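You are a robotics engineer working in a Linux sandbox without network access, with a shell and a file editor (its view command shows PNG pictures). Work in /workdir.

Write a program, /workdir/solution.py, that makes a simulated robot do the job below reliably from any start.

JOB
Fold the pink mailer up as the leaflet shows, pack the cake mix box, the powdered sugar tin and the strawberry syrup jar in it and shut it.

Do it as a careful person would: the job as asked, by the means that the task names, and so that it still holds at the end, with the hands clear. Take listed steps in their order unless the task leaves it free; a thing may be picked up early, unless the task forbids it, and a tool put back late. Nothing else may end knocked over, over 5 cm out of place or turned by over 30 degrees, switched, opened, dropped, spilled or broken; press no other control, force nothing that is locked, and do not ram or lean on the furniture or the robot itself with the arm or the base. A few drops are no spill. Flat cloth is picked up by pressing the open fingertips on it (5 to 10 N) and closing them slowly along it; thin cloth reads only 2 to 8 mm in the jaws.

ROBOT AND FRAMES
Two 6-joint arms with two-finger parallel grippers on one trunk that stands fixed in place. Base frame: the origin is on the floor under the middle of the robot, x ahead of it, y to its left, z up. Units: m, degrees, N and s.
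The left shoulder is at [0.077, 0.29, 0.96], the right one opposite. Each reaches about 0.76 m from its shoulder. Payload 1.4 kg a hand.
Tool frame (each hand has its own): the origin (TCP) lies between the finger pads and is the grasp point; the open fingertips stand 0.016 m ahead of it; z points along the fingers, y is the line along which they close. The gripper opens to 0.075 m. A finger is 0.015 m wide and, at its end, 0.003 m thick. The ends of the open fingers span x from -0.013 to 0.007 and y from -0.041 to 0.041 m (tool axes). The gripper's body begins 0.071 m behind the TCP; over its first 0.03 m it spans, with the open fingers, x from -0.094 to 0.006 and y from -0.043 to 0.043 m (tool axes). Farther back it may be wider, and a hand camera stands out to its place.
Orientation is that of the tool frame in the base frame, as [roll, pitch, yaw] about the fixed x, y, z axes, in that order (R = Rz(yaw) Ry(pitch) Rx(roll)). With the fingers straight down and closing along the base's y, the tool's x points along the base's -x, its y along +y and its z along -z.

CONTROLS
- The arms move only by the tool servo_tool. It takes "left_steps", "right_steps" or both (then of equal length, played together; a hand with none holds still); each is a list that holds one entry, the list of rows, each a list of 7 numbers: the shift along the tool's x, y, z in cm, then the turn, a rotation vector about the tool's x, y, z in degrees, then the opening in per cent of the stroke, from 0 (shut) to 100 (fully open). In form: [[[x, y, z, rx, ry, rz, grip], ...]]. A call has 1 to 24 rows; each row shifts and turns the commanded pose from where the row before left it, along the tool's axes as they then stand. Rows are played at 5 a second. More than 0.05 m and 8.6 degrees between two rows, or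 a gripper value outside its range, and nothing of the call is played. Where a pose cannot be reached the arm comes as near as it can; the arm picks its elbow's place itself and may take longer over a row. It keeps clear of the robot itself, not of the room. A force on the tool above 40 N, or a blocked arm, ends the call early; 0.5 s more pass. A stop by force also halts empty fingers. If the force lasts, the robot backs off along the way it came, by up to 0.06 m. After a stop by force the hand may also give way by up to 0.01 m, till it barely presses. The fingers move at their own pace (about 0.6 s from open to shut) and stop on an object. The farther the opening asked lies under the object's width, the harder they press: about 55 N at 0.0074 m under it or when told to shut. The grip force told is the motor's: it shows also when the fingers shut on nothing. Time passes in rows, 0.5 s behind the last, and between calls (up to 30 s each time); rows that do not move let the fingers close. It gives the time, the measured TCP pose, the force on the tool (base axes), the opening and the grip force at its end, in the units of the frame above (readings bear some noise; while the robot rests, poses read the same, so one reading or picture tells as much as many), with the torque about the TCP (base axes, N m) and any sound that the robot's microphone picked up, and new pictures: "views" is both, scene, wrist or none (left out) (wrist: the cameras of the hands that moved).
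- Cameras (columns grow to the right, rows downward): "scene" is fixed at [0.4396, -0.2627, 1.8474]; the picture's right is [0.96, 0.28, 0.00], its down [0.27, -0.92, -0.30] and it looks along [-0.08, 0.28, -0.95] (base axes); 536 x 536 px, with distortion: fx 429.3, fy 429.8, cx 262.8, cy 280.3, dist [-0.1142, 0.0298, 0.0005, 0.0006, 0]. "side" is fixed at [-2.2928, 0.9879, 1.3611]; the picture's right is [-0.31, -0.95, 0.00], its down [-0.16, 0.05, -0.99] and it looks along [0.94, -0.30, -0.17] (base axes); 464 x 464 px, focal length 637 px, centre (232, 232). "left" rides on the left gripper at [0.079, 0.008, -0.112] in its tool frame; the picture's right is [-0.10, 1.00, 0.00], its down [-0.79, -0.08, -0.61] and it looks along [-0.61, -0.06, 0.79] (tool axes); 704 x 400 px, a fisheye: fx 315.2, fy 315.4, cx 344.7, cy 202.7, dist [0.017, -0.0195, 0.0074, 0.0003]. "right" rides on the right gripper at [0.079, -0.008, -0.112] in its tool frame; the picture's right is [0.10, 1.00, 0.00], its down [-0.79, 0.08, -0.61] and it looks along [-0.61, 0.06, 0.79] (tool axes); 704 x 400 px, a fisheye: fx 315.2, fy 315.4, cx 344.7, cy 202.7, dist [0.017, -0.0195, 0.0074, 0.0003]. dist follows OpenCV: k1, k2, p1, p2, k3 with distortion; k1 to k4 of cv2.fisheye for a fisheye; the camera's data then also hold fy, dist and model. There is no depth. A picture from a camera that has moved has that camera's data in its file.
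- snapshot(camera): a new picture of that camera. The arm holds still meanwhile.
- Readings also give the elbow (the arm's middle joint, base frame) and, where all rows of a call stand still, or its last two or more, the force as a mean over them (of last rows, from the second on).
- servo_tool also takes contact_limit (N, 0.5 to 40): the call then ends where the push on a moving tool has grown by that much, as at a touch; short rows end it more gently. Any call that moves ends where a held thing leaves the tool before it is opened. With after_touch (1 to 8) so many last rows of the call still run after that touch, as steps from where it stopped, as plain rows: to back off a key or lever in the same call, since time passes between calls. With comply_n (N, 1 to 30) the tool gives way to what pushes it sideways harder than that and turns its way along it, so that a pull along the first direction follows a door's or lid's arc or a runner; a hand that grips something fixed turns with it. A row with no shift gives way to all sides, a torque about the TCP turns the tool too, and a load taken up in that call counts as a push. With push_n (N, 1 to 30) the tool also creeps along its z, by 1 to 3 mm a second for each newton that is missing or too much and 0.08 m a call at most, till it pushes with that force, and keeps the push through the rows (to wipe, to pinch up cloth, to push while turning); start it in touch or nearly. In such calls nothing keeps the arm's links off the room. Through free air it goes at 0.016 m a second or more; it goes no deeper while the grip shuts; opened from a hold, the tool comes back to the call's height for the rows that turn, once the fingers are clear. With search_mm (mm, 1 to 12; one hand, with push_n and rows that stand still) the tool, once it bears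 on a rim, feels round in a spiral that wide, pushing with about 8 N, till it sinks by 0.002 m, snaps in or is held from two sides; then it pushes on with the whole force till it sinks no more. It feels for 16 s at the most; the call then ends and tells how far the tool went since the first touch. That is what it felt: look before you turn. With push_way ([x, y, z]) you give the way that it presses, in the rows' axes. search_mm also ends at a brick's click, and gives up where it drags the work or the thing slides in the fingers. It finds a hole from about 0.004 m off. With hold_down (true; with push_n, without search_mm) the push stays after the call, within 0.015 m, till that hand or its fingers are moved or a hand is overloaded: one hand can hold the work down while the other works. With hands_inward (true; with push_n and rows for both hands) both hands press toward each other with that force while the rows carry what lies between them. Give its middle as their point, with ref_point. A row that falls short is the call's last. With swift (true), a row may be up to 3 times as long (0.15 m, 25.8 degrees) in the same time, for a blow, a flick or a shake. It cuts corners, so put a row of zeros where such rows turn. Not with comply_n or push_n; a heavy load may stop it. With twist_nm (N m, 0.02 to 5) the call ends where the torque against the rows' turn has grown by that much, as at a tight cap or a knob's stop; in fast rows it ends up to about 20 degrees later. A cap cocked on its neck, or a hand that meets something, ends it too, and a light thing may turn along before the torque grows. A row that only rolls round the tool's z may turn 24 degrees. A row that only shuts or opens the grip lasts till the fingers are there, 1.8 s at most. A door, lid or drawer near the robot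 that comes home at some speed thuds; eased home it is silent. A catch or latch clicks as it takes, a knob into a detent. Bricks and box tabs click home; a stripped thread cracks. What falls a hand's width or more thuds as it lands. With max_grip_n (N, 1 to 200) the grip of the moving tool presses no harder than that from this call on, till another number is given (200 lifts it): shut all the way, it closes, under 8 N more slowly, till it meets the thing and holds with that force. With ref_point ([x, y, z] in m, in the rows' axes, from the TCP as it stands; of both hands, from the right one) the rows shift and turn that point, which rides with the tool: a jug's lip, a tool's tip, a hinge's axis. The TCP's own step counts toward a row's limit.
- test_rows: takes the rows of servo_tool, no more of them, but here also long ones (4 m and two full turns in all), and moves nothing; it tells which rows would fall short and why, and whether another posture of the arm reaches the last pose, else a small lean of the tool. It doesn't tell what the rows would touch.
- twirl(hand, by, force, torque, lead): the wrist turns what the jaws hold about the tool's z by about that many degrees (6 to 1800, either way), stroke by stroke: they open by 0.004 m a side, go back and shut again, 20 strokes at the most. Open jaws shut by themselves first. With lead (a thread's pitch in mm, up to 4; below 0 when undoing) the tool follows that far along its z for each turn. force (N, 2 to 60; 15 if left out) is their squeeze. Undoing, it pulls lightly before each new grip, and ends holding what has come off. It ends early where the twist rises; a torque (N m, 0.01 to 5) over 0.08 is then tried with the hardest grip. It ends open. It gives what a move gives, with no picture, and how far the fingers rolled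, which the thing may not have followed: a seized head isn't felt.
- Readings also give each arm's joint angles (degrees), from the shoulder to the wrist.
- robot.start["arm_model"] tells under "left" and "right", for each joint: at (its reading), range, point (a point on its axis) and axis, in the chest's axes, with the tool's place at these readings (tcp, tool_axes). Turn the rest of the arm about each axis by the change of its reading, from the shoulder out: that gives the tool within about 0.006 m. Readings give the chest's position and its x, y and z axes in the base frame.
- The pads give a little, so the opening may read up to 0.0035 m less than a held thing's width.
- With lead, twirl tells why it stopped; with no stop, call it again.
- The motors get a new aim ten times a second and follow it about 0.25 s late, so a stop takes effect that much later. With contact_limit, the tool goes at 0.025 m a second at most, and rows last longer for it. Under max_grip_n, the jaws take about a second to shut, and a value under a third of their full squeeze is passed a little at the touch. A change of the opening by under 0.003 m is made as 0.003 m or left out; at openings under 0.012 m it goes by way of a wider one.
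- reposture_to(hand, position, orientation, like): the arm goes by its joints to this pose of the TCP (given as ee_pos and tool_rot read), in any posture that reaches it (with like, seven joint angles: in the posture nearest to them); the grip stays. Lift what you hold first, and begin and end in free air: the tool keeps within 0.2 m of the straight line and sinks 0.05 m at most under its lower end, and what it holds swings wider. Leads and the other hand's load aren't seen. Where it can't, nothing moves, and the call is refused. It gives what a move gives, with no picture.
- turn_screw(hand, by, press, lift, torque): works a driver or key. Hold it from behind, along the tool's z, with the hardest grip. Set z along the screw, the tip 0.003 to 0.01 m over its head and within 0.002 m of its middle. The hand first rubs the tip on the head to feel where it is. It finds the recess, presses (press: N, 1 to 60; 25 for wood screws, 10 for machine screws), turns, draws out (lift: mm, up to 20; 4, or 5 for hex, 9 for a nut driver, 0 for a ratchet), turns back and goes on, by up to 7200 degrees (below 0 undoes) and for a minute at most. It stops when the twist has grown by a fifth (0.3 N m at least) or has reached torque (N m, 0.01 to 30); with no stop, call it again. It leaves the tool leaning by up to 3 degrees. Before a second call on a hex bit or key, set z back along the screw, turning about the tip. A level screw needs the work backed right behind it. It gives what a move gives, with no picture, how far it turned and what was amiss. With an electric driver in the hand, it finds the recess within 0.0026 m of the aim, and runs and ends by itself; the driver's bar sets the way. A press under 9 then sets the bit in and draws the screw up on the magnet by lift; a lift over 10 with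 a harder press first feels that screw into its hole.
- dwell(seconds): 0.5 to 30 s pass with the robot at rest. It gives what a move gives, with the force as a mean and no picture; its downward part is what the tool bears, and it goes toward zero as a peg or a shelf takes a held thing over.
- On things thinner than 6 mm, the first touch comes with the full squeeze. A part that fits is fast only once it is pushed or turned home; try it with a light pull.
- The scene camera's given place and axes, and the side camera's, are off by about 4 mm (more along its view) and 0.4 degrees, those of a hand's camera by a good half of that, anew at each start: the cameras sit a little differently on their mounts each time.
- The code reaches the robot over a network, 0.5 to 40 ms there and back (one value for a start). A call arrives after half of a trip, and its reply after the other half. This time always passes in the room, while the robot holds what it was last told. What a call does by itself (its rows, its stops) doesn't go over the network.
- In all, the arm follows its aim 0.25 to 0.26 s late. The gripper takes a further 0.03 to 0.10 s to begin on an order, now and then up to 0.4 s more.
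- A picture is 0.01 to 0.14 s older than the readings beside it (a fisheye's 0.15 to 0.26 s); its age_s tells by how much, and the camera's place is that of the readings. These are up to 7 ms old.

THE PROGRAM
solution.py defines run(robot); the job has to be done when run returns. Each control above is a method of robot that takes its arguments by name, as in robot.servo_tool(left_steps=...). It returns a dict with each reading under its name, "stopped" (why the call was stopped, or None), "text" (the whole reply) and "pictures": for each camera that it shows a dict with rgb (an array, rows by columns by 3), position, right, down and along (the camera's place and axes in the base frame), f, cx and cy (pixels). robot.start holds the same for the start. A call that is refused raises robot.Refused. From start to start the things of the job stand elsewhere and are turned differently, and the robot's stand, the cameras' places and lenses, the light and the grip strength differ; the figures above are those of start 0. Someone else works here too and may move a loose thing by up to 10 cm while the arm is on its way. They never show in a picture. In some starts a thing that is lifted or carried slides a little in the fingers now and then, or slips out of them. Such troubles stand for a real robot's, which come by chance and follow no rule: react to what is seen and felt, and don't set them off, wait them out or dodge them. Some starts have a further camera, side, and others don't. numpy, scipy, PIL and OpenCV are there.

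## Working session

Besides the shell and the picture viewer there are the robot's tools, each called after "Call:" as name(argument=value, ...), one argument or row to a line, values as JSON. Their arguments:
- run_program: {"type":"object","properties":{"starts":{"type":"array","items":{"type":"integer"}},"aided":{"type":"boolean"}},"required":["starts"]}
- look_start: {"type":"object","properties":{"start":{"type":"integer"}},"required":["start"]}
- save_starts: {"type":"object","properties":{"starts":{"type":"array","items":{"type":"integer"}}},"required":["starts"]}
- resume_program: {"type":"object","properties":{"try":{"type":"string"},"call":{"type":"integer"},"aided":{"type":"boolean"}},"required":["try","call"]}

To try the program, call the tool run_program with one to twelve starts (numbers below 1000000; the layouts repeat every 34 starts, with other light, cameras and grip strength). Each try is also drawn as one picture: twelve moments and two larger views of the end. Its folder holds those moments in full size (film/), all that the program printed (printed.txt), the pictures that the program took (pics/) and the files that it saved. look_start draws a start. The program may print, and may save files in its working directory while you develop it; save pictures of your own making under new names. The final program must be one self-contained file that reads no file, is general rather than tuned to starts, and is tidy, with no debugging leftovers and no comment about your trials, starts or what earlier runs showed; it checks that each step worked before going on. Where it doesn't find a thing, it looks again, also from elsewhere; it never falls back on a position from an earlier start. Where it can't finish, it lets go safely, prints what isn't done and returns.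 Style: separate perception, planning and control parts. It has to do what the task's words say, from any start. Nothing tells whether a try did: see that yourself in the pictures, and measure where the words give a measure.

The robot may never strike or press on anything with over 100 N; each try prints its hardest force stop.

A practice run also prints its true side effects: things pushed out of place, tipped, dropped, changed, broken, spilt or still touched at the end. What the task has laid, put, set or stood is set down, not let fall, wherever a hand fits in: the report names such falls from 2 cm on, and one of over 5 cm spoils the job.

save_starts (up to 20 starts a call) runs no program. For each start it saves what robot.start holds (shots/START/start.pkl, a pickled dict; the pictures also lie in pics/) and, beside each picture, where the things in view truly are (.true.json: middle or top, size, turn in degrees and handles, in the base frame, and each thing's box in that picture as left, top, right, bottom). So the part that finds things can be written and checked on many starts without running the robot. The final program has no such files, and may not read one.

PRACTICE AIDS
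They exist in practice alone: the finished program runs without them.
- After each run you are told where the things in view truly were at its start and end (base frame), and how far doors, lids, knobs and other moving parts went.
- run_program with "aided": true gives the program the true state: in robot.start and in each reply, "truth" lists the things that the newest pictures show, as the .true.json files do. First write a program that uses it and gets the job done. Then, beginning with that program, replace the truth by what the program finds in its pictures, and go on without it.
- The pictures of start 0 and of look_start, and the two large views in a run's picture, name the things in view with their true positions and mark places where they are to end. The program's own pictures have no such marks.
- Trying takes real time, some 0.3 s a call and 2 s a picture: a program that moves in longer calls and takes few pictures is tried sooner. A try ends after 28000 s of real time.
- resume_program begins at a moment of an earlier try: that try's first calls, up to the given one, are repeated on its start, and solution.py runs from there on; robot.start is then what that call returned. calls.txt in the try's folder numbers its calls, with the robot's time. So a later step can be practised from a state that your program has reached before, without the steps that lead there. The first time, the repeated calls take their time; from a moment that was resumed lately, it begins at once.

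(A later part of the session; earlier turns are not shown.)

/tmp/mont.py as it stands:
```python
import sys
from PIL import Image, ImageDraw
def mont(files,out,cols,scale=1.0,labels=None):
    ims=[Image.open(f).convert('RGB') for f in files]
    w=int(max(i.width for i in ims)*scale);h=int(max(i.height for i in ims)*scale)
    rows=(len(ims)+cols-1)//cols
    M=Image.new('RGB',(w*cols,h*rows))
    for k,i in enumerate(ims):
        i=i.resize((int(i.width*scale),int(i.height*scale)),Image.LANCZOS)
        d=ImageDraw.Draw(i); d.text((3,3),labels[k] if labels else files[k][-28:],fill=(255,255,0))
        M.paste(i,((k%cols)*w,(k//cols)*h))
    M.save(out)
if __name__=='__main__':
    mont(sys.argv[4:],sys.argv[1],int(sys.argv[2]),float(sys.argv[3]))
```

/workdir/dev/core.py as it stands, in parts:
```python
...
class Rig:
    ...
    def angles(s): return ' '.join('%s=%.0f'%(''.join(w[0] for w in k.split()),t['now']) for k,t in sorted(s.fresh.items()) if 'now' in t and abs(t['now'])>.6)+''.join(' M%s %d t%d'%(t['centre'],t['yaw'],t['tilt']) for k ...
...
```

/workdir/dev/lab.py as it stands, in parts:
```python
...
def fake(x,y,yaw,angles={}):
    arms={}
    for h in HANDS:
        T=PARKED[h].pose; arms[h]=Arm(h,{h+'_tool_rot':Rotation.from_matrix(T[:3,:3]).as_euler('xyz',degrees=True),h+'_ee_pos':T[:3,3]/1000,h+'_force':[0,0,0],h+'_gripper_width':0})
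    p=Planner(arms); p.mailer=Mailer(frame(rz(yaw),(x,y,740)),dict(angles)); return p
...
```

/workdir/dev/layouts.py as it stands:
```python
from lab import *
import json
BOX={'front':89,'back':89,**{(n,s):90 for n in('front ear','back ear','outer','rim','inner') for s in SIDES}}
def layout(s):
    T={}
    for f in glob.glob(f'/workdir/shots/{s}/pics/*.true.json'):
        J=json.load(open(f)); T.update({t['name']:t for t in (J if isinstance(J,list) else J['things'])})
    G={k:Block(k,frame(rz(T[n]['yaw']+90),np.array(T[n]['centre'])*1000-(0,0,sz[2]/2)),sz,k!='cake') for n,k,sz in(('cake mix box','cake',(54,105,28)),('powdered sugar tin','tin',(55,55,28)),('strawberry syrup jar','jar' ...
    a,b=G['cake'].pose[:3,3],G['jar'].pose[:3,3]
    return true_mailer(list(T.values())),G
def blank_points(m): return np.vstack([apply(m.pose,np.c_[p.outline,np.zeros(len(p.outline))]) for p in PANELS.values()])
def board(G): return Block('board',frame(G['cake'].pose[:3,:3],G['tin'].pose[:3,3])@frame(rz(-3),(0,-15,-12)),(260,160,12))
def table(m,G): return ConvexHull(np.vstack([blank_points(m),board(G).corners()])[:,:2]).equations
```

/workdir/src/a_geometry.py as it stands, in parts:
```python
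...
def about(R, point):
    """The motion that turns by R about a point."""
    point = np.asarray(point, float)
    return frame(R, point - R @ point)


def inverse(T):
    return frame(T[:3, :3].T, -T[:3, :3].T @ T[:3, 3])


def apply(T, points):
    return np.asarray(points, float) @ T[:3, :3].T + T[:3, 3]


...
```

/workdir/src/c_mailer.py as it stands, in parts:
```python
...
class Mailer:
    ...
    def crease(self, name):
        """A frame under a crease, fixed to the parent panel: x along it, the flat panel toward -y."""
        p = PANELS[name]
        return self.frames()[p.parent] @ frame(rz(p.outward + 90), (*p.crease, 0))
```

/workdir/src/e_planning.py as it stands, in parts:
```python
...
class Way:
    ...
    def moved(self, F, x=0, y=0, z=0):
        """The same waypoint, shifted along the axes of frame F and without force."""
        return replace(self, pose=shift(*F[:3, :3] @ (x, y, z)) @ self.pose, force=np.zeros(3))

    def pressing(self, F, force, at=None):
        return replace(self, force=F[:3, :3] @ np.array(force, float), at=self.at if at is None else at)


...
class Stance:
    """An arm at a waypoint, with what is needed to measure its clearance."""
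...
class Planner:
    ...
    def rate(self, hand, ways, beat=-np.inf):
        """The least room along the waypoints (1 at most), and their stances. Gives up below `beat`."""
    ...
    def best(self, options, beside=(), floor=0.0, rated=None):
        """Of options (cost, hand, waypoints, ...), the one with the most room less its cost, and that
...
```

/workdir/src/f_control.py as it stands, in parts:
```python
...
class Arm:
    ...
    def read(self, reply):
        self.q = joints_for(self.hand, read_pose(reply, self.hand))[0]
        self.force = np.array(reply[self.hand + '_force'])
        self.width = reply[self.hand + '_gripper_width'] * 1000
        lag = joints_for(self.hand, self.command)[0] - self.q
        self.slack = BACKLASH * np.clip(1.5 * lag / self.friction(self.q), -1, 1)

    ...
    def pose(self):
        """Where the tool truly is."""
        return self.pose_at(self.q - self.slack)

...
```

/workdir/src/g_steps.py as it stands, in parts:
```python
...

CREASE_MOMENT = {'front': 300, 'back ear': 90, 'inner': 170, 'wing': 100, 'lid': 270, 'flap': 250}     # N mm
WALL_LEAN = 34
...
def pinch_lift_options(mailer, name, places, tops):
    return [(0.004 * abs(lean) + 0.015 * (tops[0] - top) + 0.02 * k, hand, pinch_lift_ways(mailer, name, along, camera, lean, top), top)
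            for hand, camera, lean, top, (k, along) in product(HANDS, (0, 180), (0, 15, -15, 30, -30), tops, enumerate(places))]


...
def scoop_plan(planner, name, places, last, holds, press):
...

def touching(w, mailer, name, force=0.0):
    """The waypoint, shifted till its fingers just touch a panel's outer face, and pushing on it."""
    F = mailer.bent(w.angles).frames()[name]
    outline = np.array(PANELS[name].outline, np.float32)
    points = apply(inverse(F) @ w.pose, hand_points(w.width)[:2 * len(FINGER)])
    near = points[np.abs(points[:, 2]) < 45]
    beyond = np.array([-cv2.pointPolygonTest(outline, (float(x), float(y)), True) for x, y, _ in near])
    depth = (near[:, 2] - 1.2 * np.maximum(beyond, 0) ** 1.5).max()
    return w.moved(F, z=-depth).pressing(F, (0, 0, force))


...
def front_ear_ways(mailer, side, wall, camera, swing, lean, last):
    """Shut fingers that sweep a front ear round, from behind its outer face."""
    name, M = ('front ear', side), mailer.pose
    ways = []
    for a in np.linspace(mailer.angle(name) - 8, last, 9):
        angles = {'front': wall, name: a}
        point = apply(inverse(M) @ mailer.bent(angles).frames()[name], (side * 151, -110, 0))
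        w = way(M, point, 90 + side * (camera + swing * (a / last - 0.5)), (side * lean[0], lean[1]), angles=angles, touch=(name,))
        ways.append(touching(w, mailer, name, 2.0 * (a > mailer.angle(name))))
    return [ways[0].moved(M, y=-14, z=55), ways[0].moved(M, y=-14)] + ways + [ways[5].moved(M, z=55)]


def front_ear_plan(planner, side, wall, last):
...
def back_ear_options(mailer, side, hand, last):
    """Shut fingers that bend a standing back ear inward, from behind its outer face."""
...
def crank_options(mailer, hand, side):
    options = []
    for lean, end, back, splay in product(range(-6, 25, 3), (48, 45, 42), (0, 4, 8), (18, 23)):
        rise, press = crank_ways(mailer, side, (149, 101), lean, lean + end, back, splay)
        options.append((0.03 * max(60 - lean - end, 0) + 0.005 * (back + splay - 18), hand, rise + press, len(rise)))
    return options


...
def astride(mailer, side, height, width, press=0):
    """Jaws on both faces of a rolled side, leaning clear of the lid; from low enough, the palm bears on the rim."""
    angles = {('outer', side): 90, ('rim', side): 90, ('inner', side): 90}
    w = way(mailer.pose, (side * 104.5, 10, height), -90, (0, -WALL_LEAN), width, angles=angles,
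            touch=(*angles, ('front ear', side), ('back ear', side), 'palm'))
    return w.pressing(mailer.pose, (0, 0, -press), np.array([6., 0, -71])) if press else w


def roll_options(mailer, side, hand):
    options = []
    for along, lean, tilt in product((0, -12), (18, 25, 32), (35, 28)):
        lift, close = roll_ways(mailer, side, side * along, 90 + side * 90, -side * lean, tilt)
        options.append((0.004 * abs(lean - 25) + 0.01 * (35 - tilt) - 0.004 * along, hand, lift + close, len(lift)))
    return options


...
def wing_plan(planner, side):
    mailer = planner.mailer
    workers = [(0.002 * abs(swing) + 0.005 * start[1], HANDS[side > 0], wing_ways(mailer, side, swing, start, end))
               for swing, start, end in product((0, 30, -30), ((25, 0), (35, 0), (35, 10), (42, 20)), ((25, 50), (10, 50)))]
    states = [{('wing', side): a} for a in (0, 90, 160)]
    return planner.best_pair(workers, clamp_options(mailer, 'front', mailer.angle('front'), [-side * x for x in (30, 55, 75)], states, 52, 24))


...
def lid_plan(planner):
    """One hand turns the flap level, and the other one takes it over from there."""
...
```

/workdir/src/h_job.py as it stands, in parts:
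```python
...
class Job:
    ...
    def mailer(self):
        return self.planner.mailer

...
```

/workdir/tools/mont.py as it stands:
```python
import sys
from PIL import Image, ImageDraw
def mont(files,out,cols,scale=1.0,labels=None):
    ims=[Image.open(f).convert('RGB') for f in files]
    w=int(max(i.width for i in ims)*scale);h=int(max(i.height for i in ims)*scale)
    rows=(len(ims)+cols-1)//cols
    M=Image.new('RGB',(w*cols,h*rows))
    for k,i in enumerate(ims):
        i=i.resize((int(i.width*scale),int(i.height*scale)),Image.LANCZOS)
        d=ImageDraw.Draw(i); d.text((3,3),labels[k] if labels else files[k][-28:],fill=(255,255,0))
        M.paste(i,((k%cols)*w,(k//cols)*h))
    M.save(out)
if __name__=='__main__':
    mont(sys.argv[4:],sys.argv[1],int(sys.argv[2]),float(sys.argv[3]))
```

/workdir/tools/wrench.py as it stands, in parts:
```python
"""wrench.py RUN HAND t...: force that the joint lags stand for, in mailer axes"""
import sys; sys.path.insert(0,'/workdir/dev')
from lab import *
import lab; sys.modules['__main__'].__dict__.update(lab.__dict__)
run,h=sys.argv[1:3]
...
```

```bash
cd /workdir; python3 - <<'E'
s=open('/workdir/src/g_steps.py').read()
i=s.index('def touching')
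new='''def overfold_options(mailer, hand, side):
    """Shut fingertips that help to press the front wall down, past the angle at which its ears meet the sides."""
    E, options = mailer.crease('front'), []
    for along, camera, lean in product((60, 40), (0, 180, -90, 90, -135, -45), (0, 15, 25)):
        ways = [way(E @ about(rx(-a), (0, 0, CARD / 2)), (side * along, -66, 0), 0, angles={'front': a}, touch=('front',)) for a in (138, 158)]
        ways = [replace(w, pose=way(E, apply(inverse(E) @ w.pose, w.at), camera, (side * lean, 0)).pose) for w in ways]
        options.append((0.004 * lean + 0.002 * (60 - along), hand, [ways[0].moved(E, z=45), ways[0], ways[1].pressing(E, (0, 0, -30))]))
    return options


'''
s=s[:i]+new+s[i:]
open('/workdir/src/g_steps.py','w').write(s)
E
cat > tools/fmap.py <<'E'
"""feasibility of each step over mailer poses: fmap.py PART -> /tmp/fmap_PART.pkl"""
import sys; sys.path.insert(0,'/workdir/dev')
from layouts import *
def val(r): return max(r[1],0) if r[0] else 0
def phase1(x,y,yaw):
    o={}; p=fake(x,y,yaw); A=p.mailer.angles
    def pinch(n,places): return val(p.best([q for q in pinch_lift_options(p.mailer,n,places,(50,40,32)) if abs(inverse(p.mailer.crease(n))[0,:3]@q[2][1].pose[:3,2])<.3]))
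    for s in SIDES: o['in%d'%s]=pinch(('inner',s),(0,20,-20))
    A.update({('inner',s):20 for s in SIDES})
    o['fr']=pinch('front',(30,-30,60,-60)); A['front']=18
    r=scoop_plan(p,'front',(55,-55,30,-30),142,[(0,22),(35,22),(-35,22),(65,22),(-65,22)],22); o['sc']=val(r)
    if r[0]:
        w=r[0][0]; side=-np.sign(w[3][0]); st=[Stance(p.arms[w[1]],w[2][-1].pressing(p.mailer.pose,(0,0,-25)))]
        o['cr']=val(p.best(overfold_options(p.mailer,OTHER[w[1]],side),st))
    A.update({'front':87,('front ear',1):-20,('front ear',-1):-20})
    for s in SIDES:
        o['pb%d'%s]=pinch(('back ear',s),(0,)); A['back ear',s]=15
        o['sb%d'%s]=val(scoop_plan(p,('back ear',s),(0,),162,[(-30*s,80),(0,40),(-60*s,40),(60*s,0),(0,0)],12)); A['back ear',s]=88
    for s in SIDES: o['fe%d'%s]=val(front_ear_plan(p,s,86,160)); A['front ear',s]=88
    base=dict(A)
    for s in SIDES:
        A.clear(); A.update(base); h=HANDS[s<0]
        c,v=p.best(crank_options(p.mailer,h,-s),floor=-1); o['ck%d'%-s]=v
        A.update(c[2][-1].angles); A['back']=86 if c else 86
        M=p.mailer.pose; hold=replace(c[2][-1],pose=M@about(rx(-6),(0,66.5,1.5))@inverse(M)@c[2][-1].pose)
        o['ro%d'%s]=p.best(roll_options(p.mailer,s,OTHER[h]),[Stance(p.arms[h],hold)],floor=-1)[1]
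    return o
def phase2(x,y,yaw):
    o={}
    for s in SIDES:
        p=fake(x,y,yaw,{**BOX,('outer',s):0,('rim',s):0,('inner',s):20}); h=HANDS[s>0]
        k=astride(p.mailer,-s,25,8,0); st=[Stance(p.arms[OTHER[h]],k.pressing(p.mailer.pose,(0,0,-14)))]
        o['k%d'%-s]=p.rate(OTHER[h],[k])[0]
        o['be%d'%s]=p.best(back_ear_options(p.mailer,s,h,105),st,floor=-1)[1]
        o['r%d'%s]=p.best(roll_options(p.mailer,s,h),st,floor=-1)[1]
    p=fake(x,y,yaw,BOX)
    for s in SIDES: o['w%d'%s]=val(wing_plan(p,s)); p.mailer.angles['wing',s]=90
    o['lid']=lid_plan(p)[0]
    return o
if __name__=='__main__':
    k=int(sys.argv[1]); R={}
    G=[(1,g) for g in product((340,370,400,430),(0,50,100,150,200),(-100,-90,-80,-70,-60,-50))]+[(2,g) for g in product((370,400,430),(-50,0,50,100,150),(-100,-90,-80,-70))]
    for ph,g in G[k::2]:
        try: R[ph,g]=(phase1,phase2)[ph-1](*g)
        except Exception as e: R[ph,g]={'err':-1}; print(g,repr(e))
        pickle.dump(R,open('/tmp/fmap_%d.pkl'%k,'wb'))
E
cd tools; time python3 -c "
from fmap import *
print({k:round(v,2) for k,v in phase1(415,126,-77).items()}); print({k:round(v,2) for k,v in phase2(405,105,-88).items()})"
```

```text
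Traceback (most recent call last):
  File "<string>", line 3, in <module>
    print({k:round(v,2) for k,v in phase1(415,126,-77).items()}); print({k:round(v,2) for k,v in phase2(405,105,-88).items()})
                                   ~~~~~~^^^^^^^^^^^^^
  File "/workdir/tools/fmap.py", line 24, in phase1
    A.update(c[2][-1].angles); A['back']=86 if c else 86
             ~^^^
TypeError: 'NoneType' object is not subscriptable

real	0m9.032s
user	0m8.512s
sys	0m0.528s
```

```bash
cd /workdir/tools; python3 - <<'E'
s=open('fmap.py').read()
s=s.replace("        A.update(c[2][-1].angles); A['back']=86 if c else 86","        if not c: continue\n        A.update(c[2][-1].angles); A['back']=86")
open('fmap.py','w').write(s)
E
time python3 -c "
from fmap import *
print({k:round(float(v),2) for k,v in phase1(415,126,-77).items()}); print({k:round(float(v),2) for k,v in phase2(405,105,-88).items()})"
export OMP_NUM_THREADS=1 OPENBLAS_NUM_THREADS=1; nohup python3 fmap.py 0 >/tmp/f0.log 2>&1 &
nohup python3 fmap.py 1 >/tmp/f1.log 2>&1 &
cd /workdir; python3 tools/mont.py v/a.png 3 0.75 shots/{0,5,15,22,25,31}/pics/*left.png  shots/{0,5,15,22,25,31}/pics/*right.png
```

```text
{'in1': 0.94, 'in-1': 1.0, 'fr': 0.92, 'sc': 0.69, 'cr': 0.94, 'pb1': 0.0, 'sb1': 0.08, 'pb-1': 0.94, 'sb-1': 0.86, 'fe1': 0.82, 'fe-1': 0.83, 'ck-1': 0.27, 'ro1': 0.69, 'ck1': -1.0}
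{'k-1': 1.0, 'be1': 0.58, 'r1': 0.95, 'k1': 1.0, 'be-1': 0.58, 'r-1': 0.95, 'w1': 0.94, 'w-1': 0.85, 'lid': 0.81}
real	0m11.013s
user	0m10.606s
sys	0m0.523s
```

View /workdir/v/a.png

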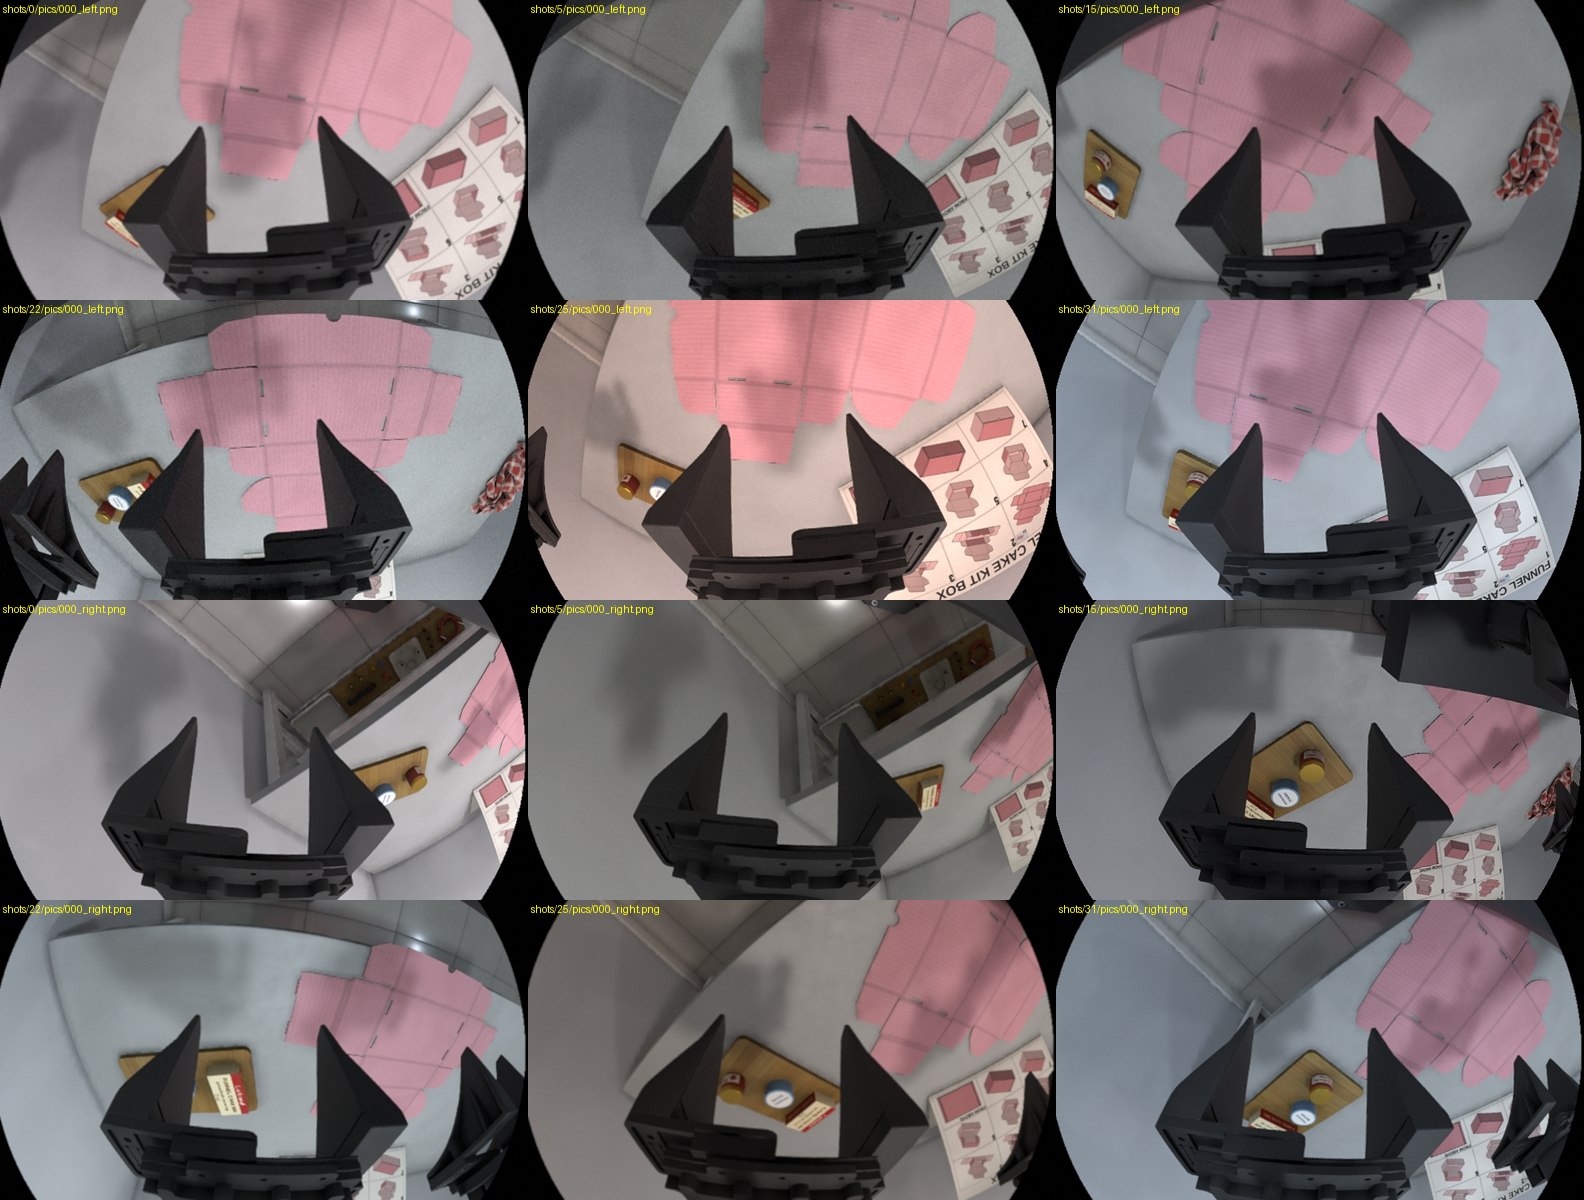

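```bash
cd /workdir; ls; wc -l src/*.py *.py tools/*.py; cat /tmp/f0.log | tail -3; cat /tmp/f1.log | tail -3; ls -la /tmp/fmap*
```

```text
dev
pics
runs
shots
solution.py
src
start0
tools
v
  101 src/a_geometry.py
  125 src/b_robot.py
   85 src/c_mailer.py
  234 src/e_planning.py
  193 src/f_control.py
  415 src/g_steps.py
  328 src/h_job.py
    6 solution.py
    4 tools/build.py
   34 tools/cam.py
    8 tools/crop.py
   21 tools/dry.py
   42 tools/fitcol.py
   47 tools/fmap.py
   23 tools/fric.py
   14 tools/mont.py
   12 tools/packs.py
   18 tools/topall.py
   12 tools/wrench.py
 1722 total
-rw-r--r-- 1 agent agent 1511 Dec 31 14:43 /tmp/fmap_0.pkl
-rw-r--r-- 1 agent agent 1616 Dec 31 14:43 /tmp/fmap_1.pkl
```

```bash
cd /workdir; cat src/a_geometry.py src/b_robot.py src/c_mailer.py
```

```text
"""Fold the pink mailer as its leaflet shows, pack the three goods in it and shut it.

Parts: geometry, models of robot and mailer, perception, planning, control, the steps of the job.
Lengths are in millimetres and angles in degrees, except for joint angles (radians).
"""
import re
from dataclasses import dataclass, field, replace
from heapq import heappop, heappush
from itertools import product

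import cv2
import numpy as np
from scipy.optimize import least_squares
from scipy.spatial import ConvexHull
from scipy.spatial.distance import cdist
from scipy.spatial.transform import Rotation


class Trouble(Exception):
    """A step could not be done as planned."""


# ---------------------------------------------------------------------------------------------
# Geometry
# ---------------------------------------------------------------------------------------------

def cos(a):
    return np.cos(np.radians(a))


def sin(a):
    return np.sin(np.radians(a))


def wrap(a):
    return (a + 180) % 360 - 180


def rx(a):
    c, s = cos(a), sin(a)
    return np.array([[1, 0, 0], [0, c, -s], [0, s, c]])


def ry(a):
    c, s = cos(a), sin(a)
    return np.array([[c, 0, s], [0, 1, 0], [-s, 0, c]])


def rz(a):
    c, s = cos(a), sin(a)
    return np.array([[c, -s, 0], [s, c, 0], [0, 0, 1]])


def turn(vector):
    """The rotation matrix of a rotation vector."""
    return cv2.Rodrigues(np.radians(np.asarray(vector, float)))[0]


def turn_vector(R):
    return Rotation.from_matrix(R).as_rotvec(degrees=True)


def frame(R=None, p=(0, 0, 0)):
    T = np.eye(4)
    T[:3, 3] = p
    if R is not None:
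        T[:3, :3] = R
    return T


def shift(x=0, y=0, z=0):
    return frame(None, (x, y, z))


def about(R, point):
    """The motion that turns by R about a point."""
    point = np.asarray(point, float)
    return frame(R, point - R @ point)


def inverse(T):
    return frame(T[:3, :3].T, -T[:3, :3].T @ T[:3, 3])


def apply(T, points):
    return np.asarray(points, float) @ T[:3, :3].T + T[:3, 3]


def heading(T):
    return np.degrees(np.arctan2(T[1, 0], T[0, 0]))


def blend(A, B, t):
    R = A[:3, :3] @ turn(turn_vector(A[:3, :3].T @ B[:3, :3]) * t)
    return frame(R, A[:3, 3] * (1 - t) + B[:3, 3] * t)


def apart(A, B):
    """Distance and angle between two poses."""
    c = (np.trace(A[:3, :3].T @ B[:3, :3]) - 1) / 2
    return np.linalg.norm(A[:3, 3] - B[:3, 3]), np.degrees(np.arccos(np.clip(c, -1, 1)))
# ---------------------------------------------------------------------------------------------
# Model of the robot
# ---------------------------------------------------------------------------------------------

HANDS = ('left', 'right')
OTHER = {'left': 'right', 'right': 'left'}
MOUNT = {'left': np.array([60., 300, 960]), 'right': np.array([60., -300, 960])}
UPPER_ARM, FOREARM, WRIST = 264, np.array([245., 0, 60]), 74
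FLANGE_TO_TOOL = np.array([[0, 0, 1.], [0, 1, 0], [-1, 0, 0]])
WRIST_TO_TCP = np.array([44, 0, 166.3])
LOW = np.radians([-148, -88, -88, -88, -88, -118])
HIGH = np.radians([148, 118, 85, 88, 88, 118])
DOWN = np.diag([-1., 1, -1])
OPEN = 75
TABLE = 740


def links(hand, q):
    """Frames of the shoulder, the elbow, the forearm's end, the two wrist links and the tool."""
    a = np.degrees(q)
    R = rz(a[0])
    shoulder = MOUNT[hand] + 20 * R[:, 0]
    upper = R @ ry(a[1])
    elbow = shoulder + UPPER_ARM * upper[:, 2]
    fore = upper @ ry(a[2])
    end = elbow + fore @ FOREARM
    pitched = fore @ ry(a[3])
    centre = end + WRIST * pitched[:, 0]
    yawed = pitched @ rz(a[4])
    tool = yawed @ rx(a[5]) @ FLANGE_TO_TOOL
    return [frame(R, shoulder), frame(upper, elbow), frame(fore, end), frame(pitched, end),
            frame(yawed, centre), frame(tool, centre + tool @ WRIST_TO_TCP)]


def forward(hand, q):
    return links(hand, q)[-1]


def joints_for(hand, T):
    """Joint angles for a tool pose, and the room (degrees) that they leave to the limits."""
    R = T[:3, :3]
    centre = T[:3, 3] - R @ WRIST_TO_TCP - MOUNT[hand]
    swing = np.arctan2(centre[1], centre[0])
    W = rz(-np.degrees(swing)) @ R @ FLANGE_TO_TOOL.T
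    pitch = np.arctan2(-W[2, 0], W[0, 0])
    x, z = np.hypot(centre[0], centre[1]) - 20 - WRIST * np.cos(pitch), centre[2] + WRIST * np.sin(pitch)
    fore, span = np.linalg.norm(FOREARM), np.hypot(x, z)
    bend = np.arccos(np.clip((span ** 2 - UPPER_ARM ** 2 - fore ** 2) / (2 * UPPER_ARM * fore), -1, 1))
    shoulder = np.arctan2(x, z) - np.arctan2(fore * np.sin(bend), UPPER_ARM + fore * np.cos(bend))
    elbow = bend - np.arctan2(FOREARM[0], FOREARM[2])
    q = np.array([swing, shoulder, elbow, pitch - shoulder - elbow,
                  np.arcsin(np.clip(W[1, 0], -1, 1)), np.arctan2(-W[1, 2], W[1, 1])])
    return q, min(room_of(q), 7 + (UPPER_ARM + fore - span - 8) * 0.9)


def room_of(q):
    """Degrees to the nearest joint limit, a stretched elbow included."""
    return np.degrees(min((q - LOW).min(), (HIGH - q).min(), q[2] + np.arctan2(FOREARM[0], FOREARM[2]) - 0.2))


def joint_axes(hand, chain):
    """The direction of each joint's axis, and a point on it."""
    axes = np.array([chain[0][:3, 2], chain[0][:3, 1], chain[0][:3, 1], chain[0][:3, 1], chain[3][:3, 2], chain[4][:3, 0]])
    return axes, np.array([MOUNT[hand]] + [chain[i][:3, 3] for i in (0, 1, 2, 4, 4)])


def jacobian(hand, q):
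    """Shift (mm) and turn (rad) of the tool for each radian of each joint."""
    chain = links(hand, q)
    axes, points = joint_axes(hand, chain)
    return np.vstack([np.cross(axes, chain[5][:3, 3] - points).T, axes.T])


def weight_torques(hand, q):
    """The torque (N mm) of the arm's own weight on each joint."""
    chain = links(hand, q)
    axes, points = joint_axes(hand, chain)
    centres = np.array([chain[1][:3, 3], chain[2][:3, 3], chain[4][:3, 3], apply(chain[5], (-40, 0, -100))])
    borne = 9.8 * np.array([1.25, .97, .4, .7]) * (np.arange(4) >= np.array([0, 0, 1, 2, 3, 3])[:, None])
    levers = borne @ centres - borne.sum(1)[:, None] * points
    return levers[:, 0] * axes[:, 1] - levers[:, 1] * axes[:, 0]


def tip(y=0.0):
    """A point between the fingertips, in the tool frame."""
    return np.array([-3, y, 16.])


# Balls that cover an arm: link, centre, radius, and the finger that it rides on. The first ones,
# up to HAND_BALLS, lie within the finer outline of hand_points.
BALLS = np.array(
    [[5, x, s * y, z, r, s] for s in (1, -1)
     for x, y, z, r in [(-4, 4, 4, 8), (-12, 12, -24, 10), (-11, 24, -62, 14), (-93, 22, -61, 13)]] +
    [[5, -59, 45, -95, 14, 0], [5, -59, -45, -95, 14, 0], [5, 92, 0, -122, 16, 0], [5, 36, 0, -115, 13, 0],
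     [5, -42, 0, -135, 30, 0], [4, 0, 0, 0, 38, 0], [3, 10, 0, 0, 54, 0], [3, 71, 0, 66, 41, 0],
     [2, -50, 0, -8, 40, 0], [2, -100, 0, -10, 33, 0], [2, -160, 0, -10, 34, 0], [2, -245, 0, -60, 45, 0]], float)
HAND_BALLS = 8
RADII = BALLS[:, 4]


def balls(chain, width):
    F = np.array(chain)[BALLS[:, 0].astype(int)]
    local = BALLS[:, 1:4] + np.outer(BALLS[:, 5], (0, width / 2, 0))
    return np.einsum('kij,kj->ki', F[:, :3, :3], local) + F[:, :3, 3]


def _finger_points():
    points = []
    for z in (16, 8, 0, -9, -18, -28, -38, -48, -58):
        back = np.interp(-z, [-16, 38, 50], [-9, -57, -90])
        flare = np.interp(-z, [-16, 0, 20, 42, 58], [3, 7, 14, 28, 33])
        points += [(x, y, z) for x in np.linspace(back, 3, int((3 - back) / 12) + 1) for y in (0, flare)]
    return np.array(points)


FINGER = _finger_points()
PALM = np.array([(x, y, z) for x in np.linspace(-94, 5, 9) for y in np.linspace(-1, 1, 9) for z in (-62, -88)])


def hand_points(width):
    """Points on the two fingers and, after them, on the gripper's body, in the tool frame."""
    finger = FINGER + (0, width / 2, 0)
    palm = PALM * (1, 55, 1)
    palm[::2, 1] *= max(1, (width / 2 + 33) / 55)
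    return np.vstack([finger, finger * (1, -1, 1), palm])
# ---------------------------------------------------------------------------------------------
# Model of the mailer
# Its frame lies on the table under the middle of the base: x to the right, y toward the lid.
# A side is 1 (right) or -1 (left). A crease's angle is 0 when flat and 90 in the finished box.
# ---------------------------------------------------------------------------------------------

CARD = 3
SIDES = (1, -1)


@dataclass
class Panel:
    parent: object
    crease: tuple       # a point on the crease, in the flat blank
    outward: float      # heading from the crease to the free edge
    length: float
    outline: list


def _panels():
    def both(half):
        return half + [(-x, y) for x, y in half[::-1]]

    panels = {
        'base': Panel(None, (0, 0), 0, 0, both([(108.2, -66.5), (108.2, 66.5)])),
        'front': Panel('base', (0, -66.5), -90, 73, both([(1, -128.5), (7, -131), (11, -139.2), (105, -139.2), (105, -66.5)])),
        'back': Panel('base', (0, 66.5), 90, 73, both([(105, 66.5), (105, 139.4)])),
        'lid': Panel('back', (0, 139.4), 90, 130, both([(97, 139.4), (97, 269.5)])),
        'flap': Panel('lid', (0, 269.5), 90, 66.5, both([(92, 269.5), (92, 320), (88, 330), (78, 336)]))}
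    for s in SIDES:
        for name, parent, crease, length, outline in [
                ('front ear', 'front', (105, -100), 62,
                 [(105, -137.5), (141, -135.5), (167, -121), (167, -74), (164, -70), (105, -70)]),
                ('back ear', 'back', (105, 100), 62,
                 [(105, 70), (164, 70), (167, 74), (167, 121), (141, 135.5), (105, 137.5)]),
                ('outer', 'base', (108.2, 0), 73, [(108.2, -66.8), (181.3, -66.8), (181.3, 66.8), (108.2, 66.8)]),
                ('rim', ('outer', s), (181.3, 0), 6.7, [(181.3, -66.8), (188, -63), (188, 63), (181.3, 66.8)]),
                ('inner', ('rim', s), (188, 0), 71,
                 [(188, -63), (259, -60), (259, -46), (262, -44), (262, -24), (259, -22),
                  (259, 22), (262, 24), (262, 44), (259, 46), (259, 60), (188, 63)]),
                ('wing', 'lid', (97, 218), 64,
                 [(97, 141), (117, 149), (133, 159.5), (146, 174), (161, 197), (161, 240), (97, 262)])]:
            panels[name, s] = Panel(parent, (s * crease[0], crease[1]), 90 - 90 * s, length,
                                    [(s * x, y) for x, y in outline[::s]])
    return panels


PANELS = _panels()
NAMES = list(PANELS)


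def edge_lines(outline, count=12):
    """Lines (a, b, c) round an outline's hull; a x + b y + c is how far a point lies outside of each."""
    lines = ConvexHull(outline).equations
    return np.resize(lines, (count, 3))


EDGES = np.array([edge_lines(p.outline) for p in PANELS.values()])


@dataclass
class Mailer:
    pose: np.ndarray
    angles: dict = field(default_factory=dict)

    def angle(self, name):
        return self.angles.get(name, 0.0)

    def bent(self, angles):
        return Mailer(self.pose, {**self.angles, **angles})

    def frames(self):
        """For each panel, the motion from its place in the flat blank to its place in the room."""
        frames = {}
        for name, p in PANELS.items():
            frames[name] = frames.get(p.parent, self.pose)
            if self.angle(name):
                axis = np.array([sin(p.outward), -cos(p.outward), 0])
                frames[name] = frames[name] @ about(turn(axis * self.angle(name)), (*p.crease, CARD / 2))
        return frames

    def crease(self, name):
        """A frame under a crease, fixed to the parent panel: x along it, the flat panel toward -y."""
        p = PANELS[name]
        return self.frames()[p.parent] @ frame(rz(p.outward + 90), (*p.crease, 0))
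```

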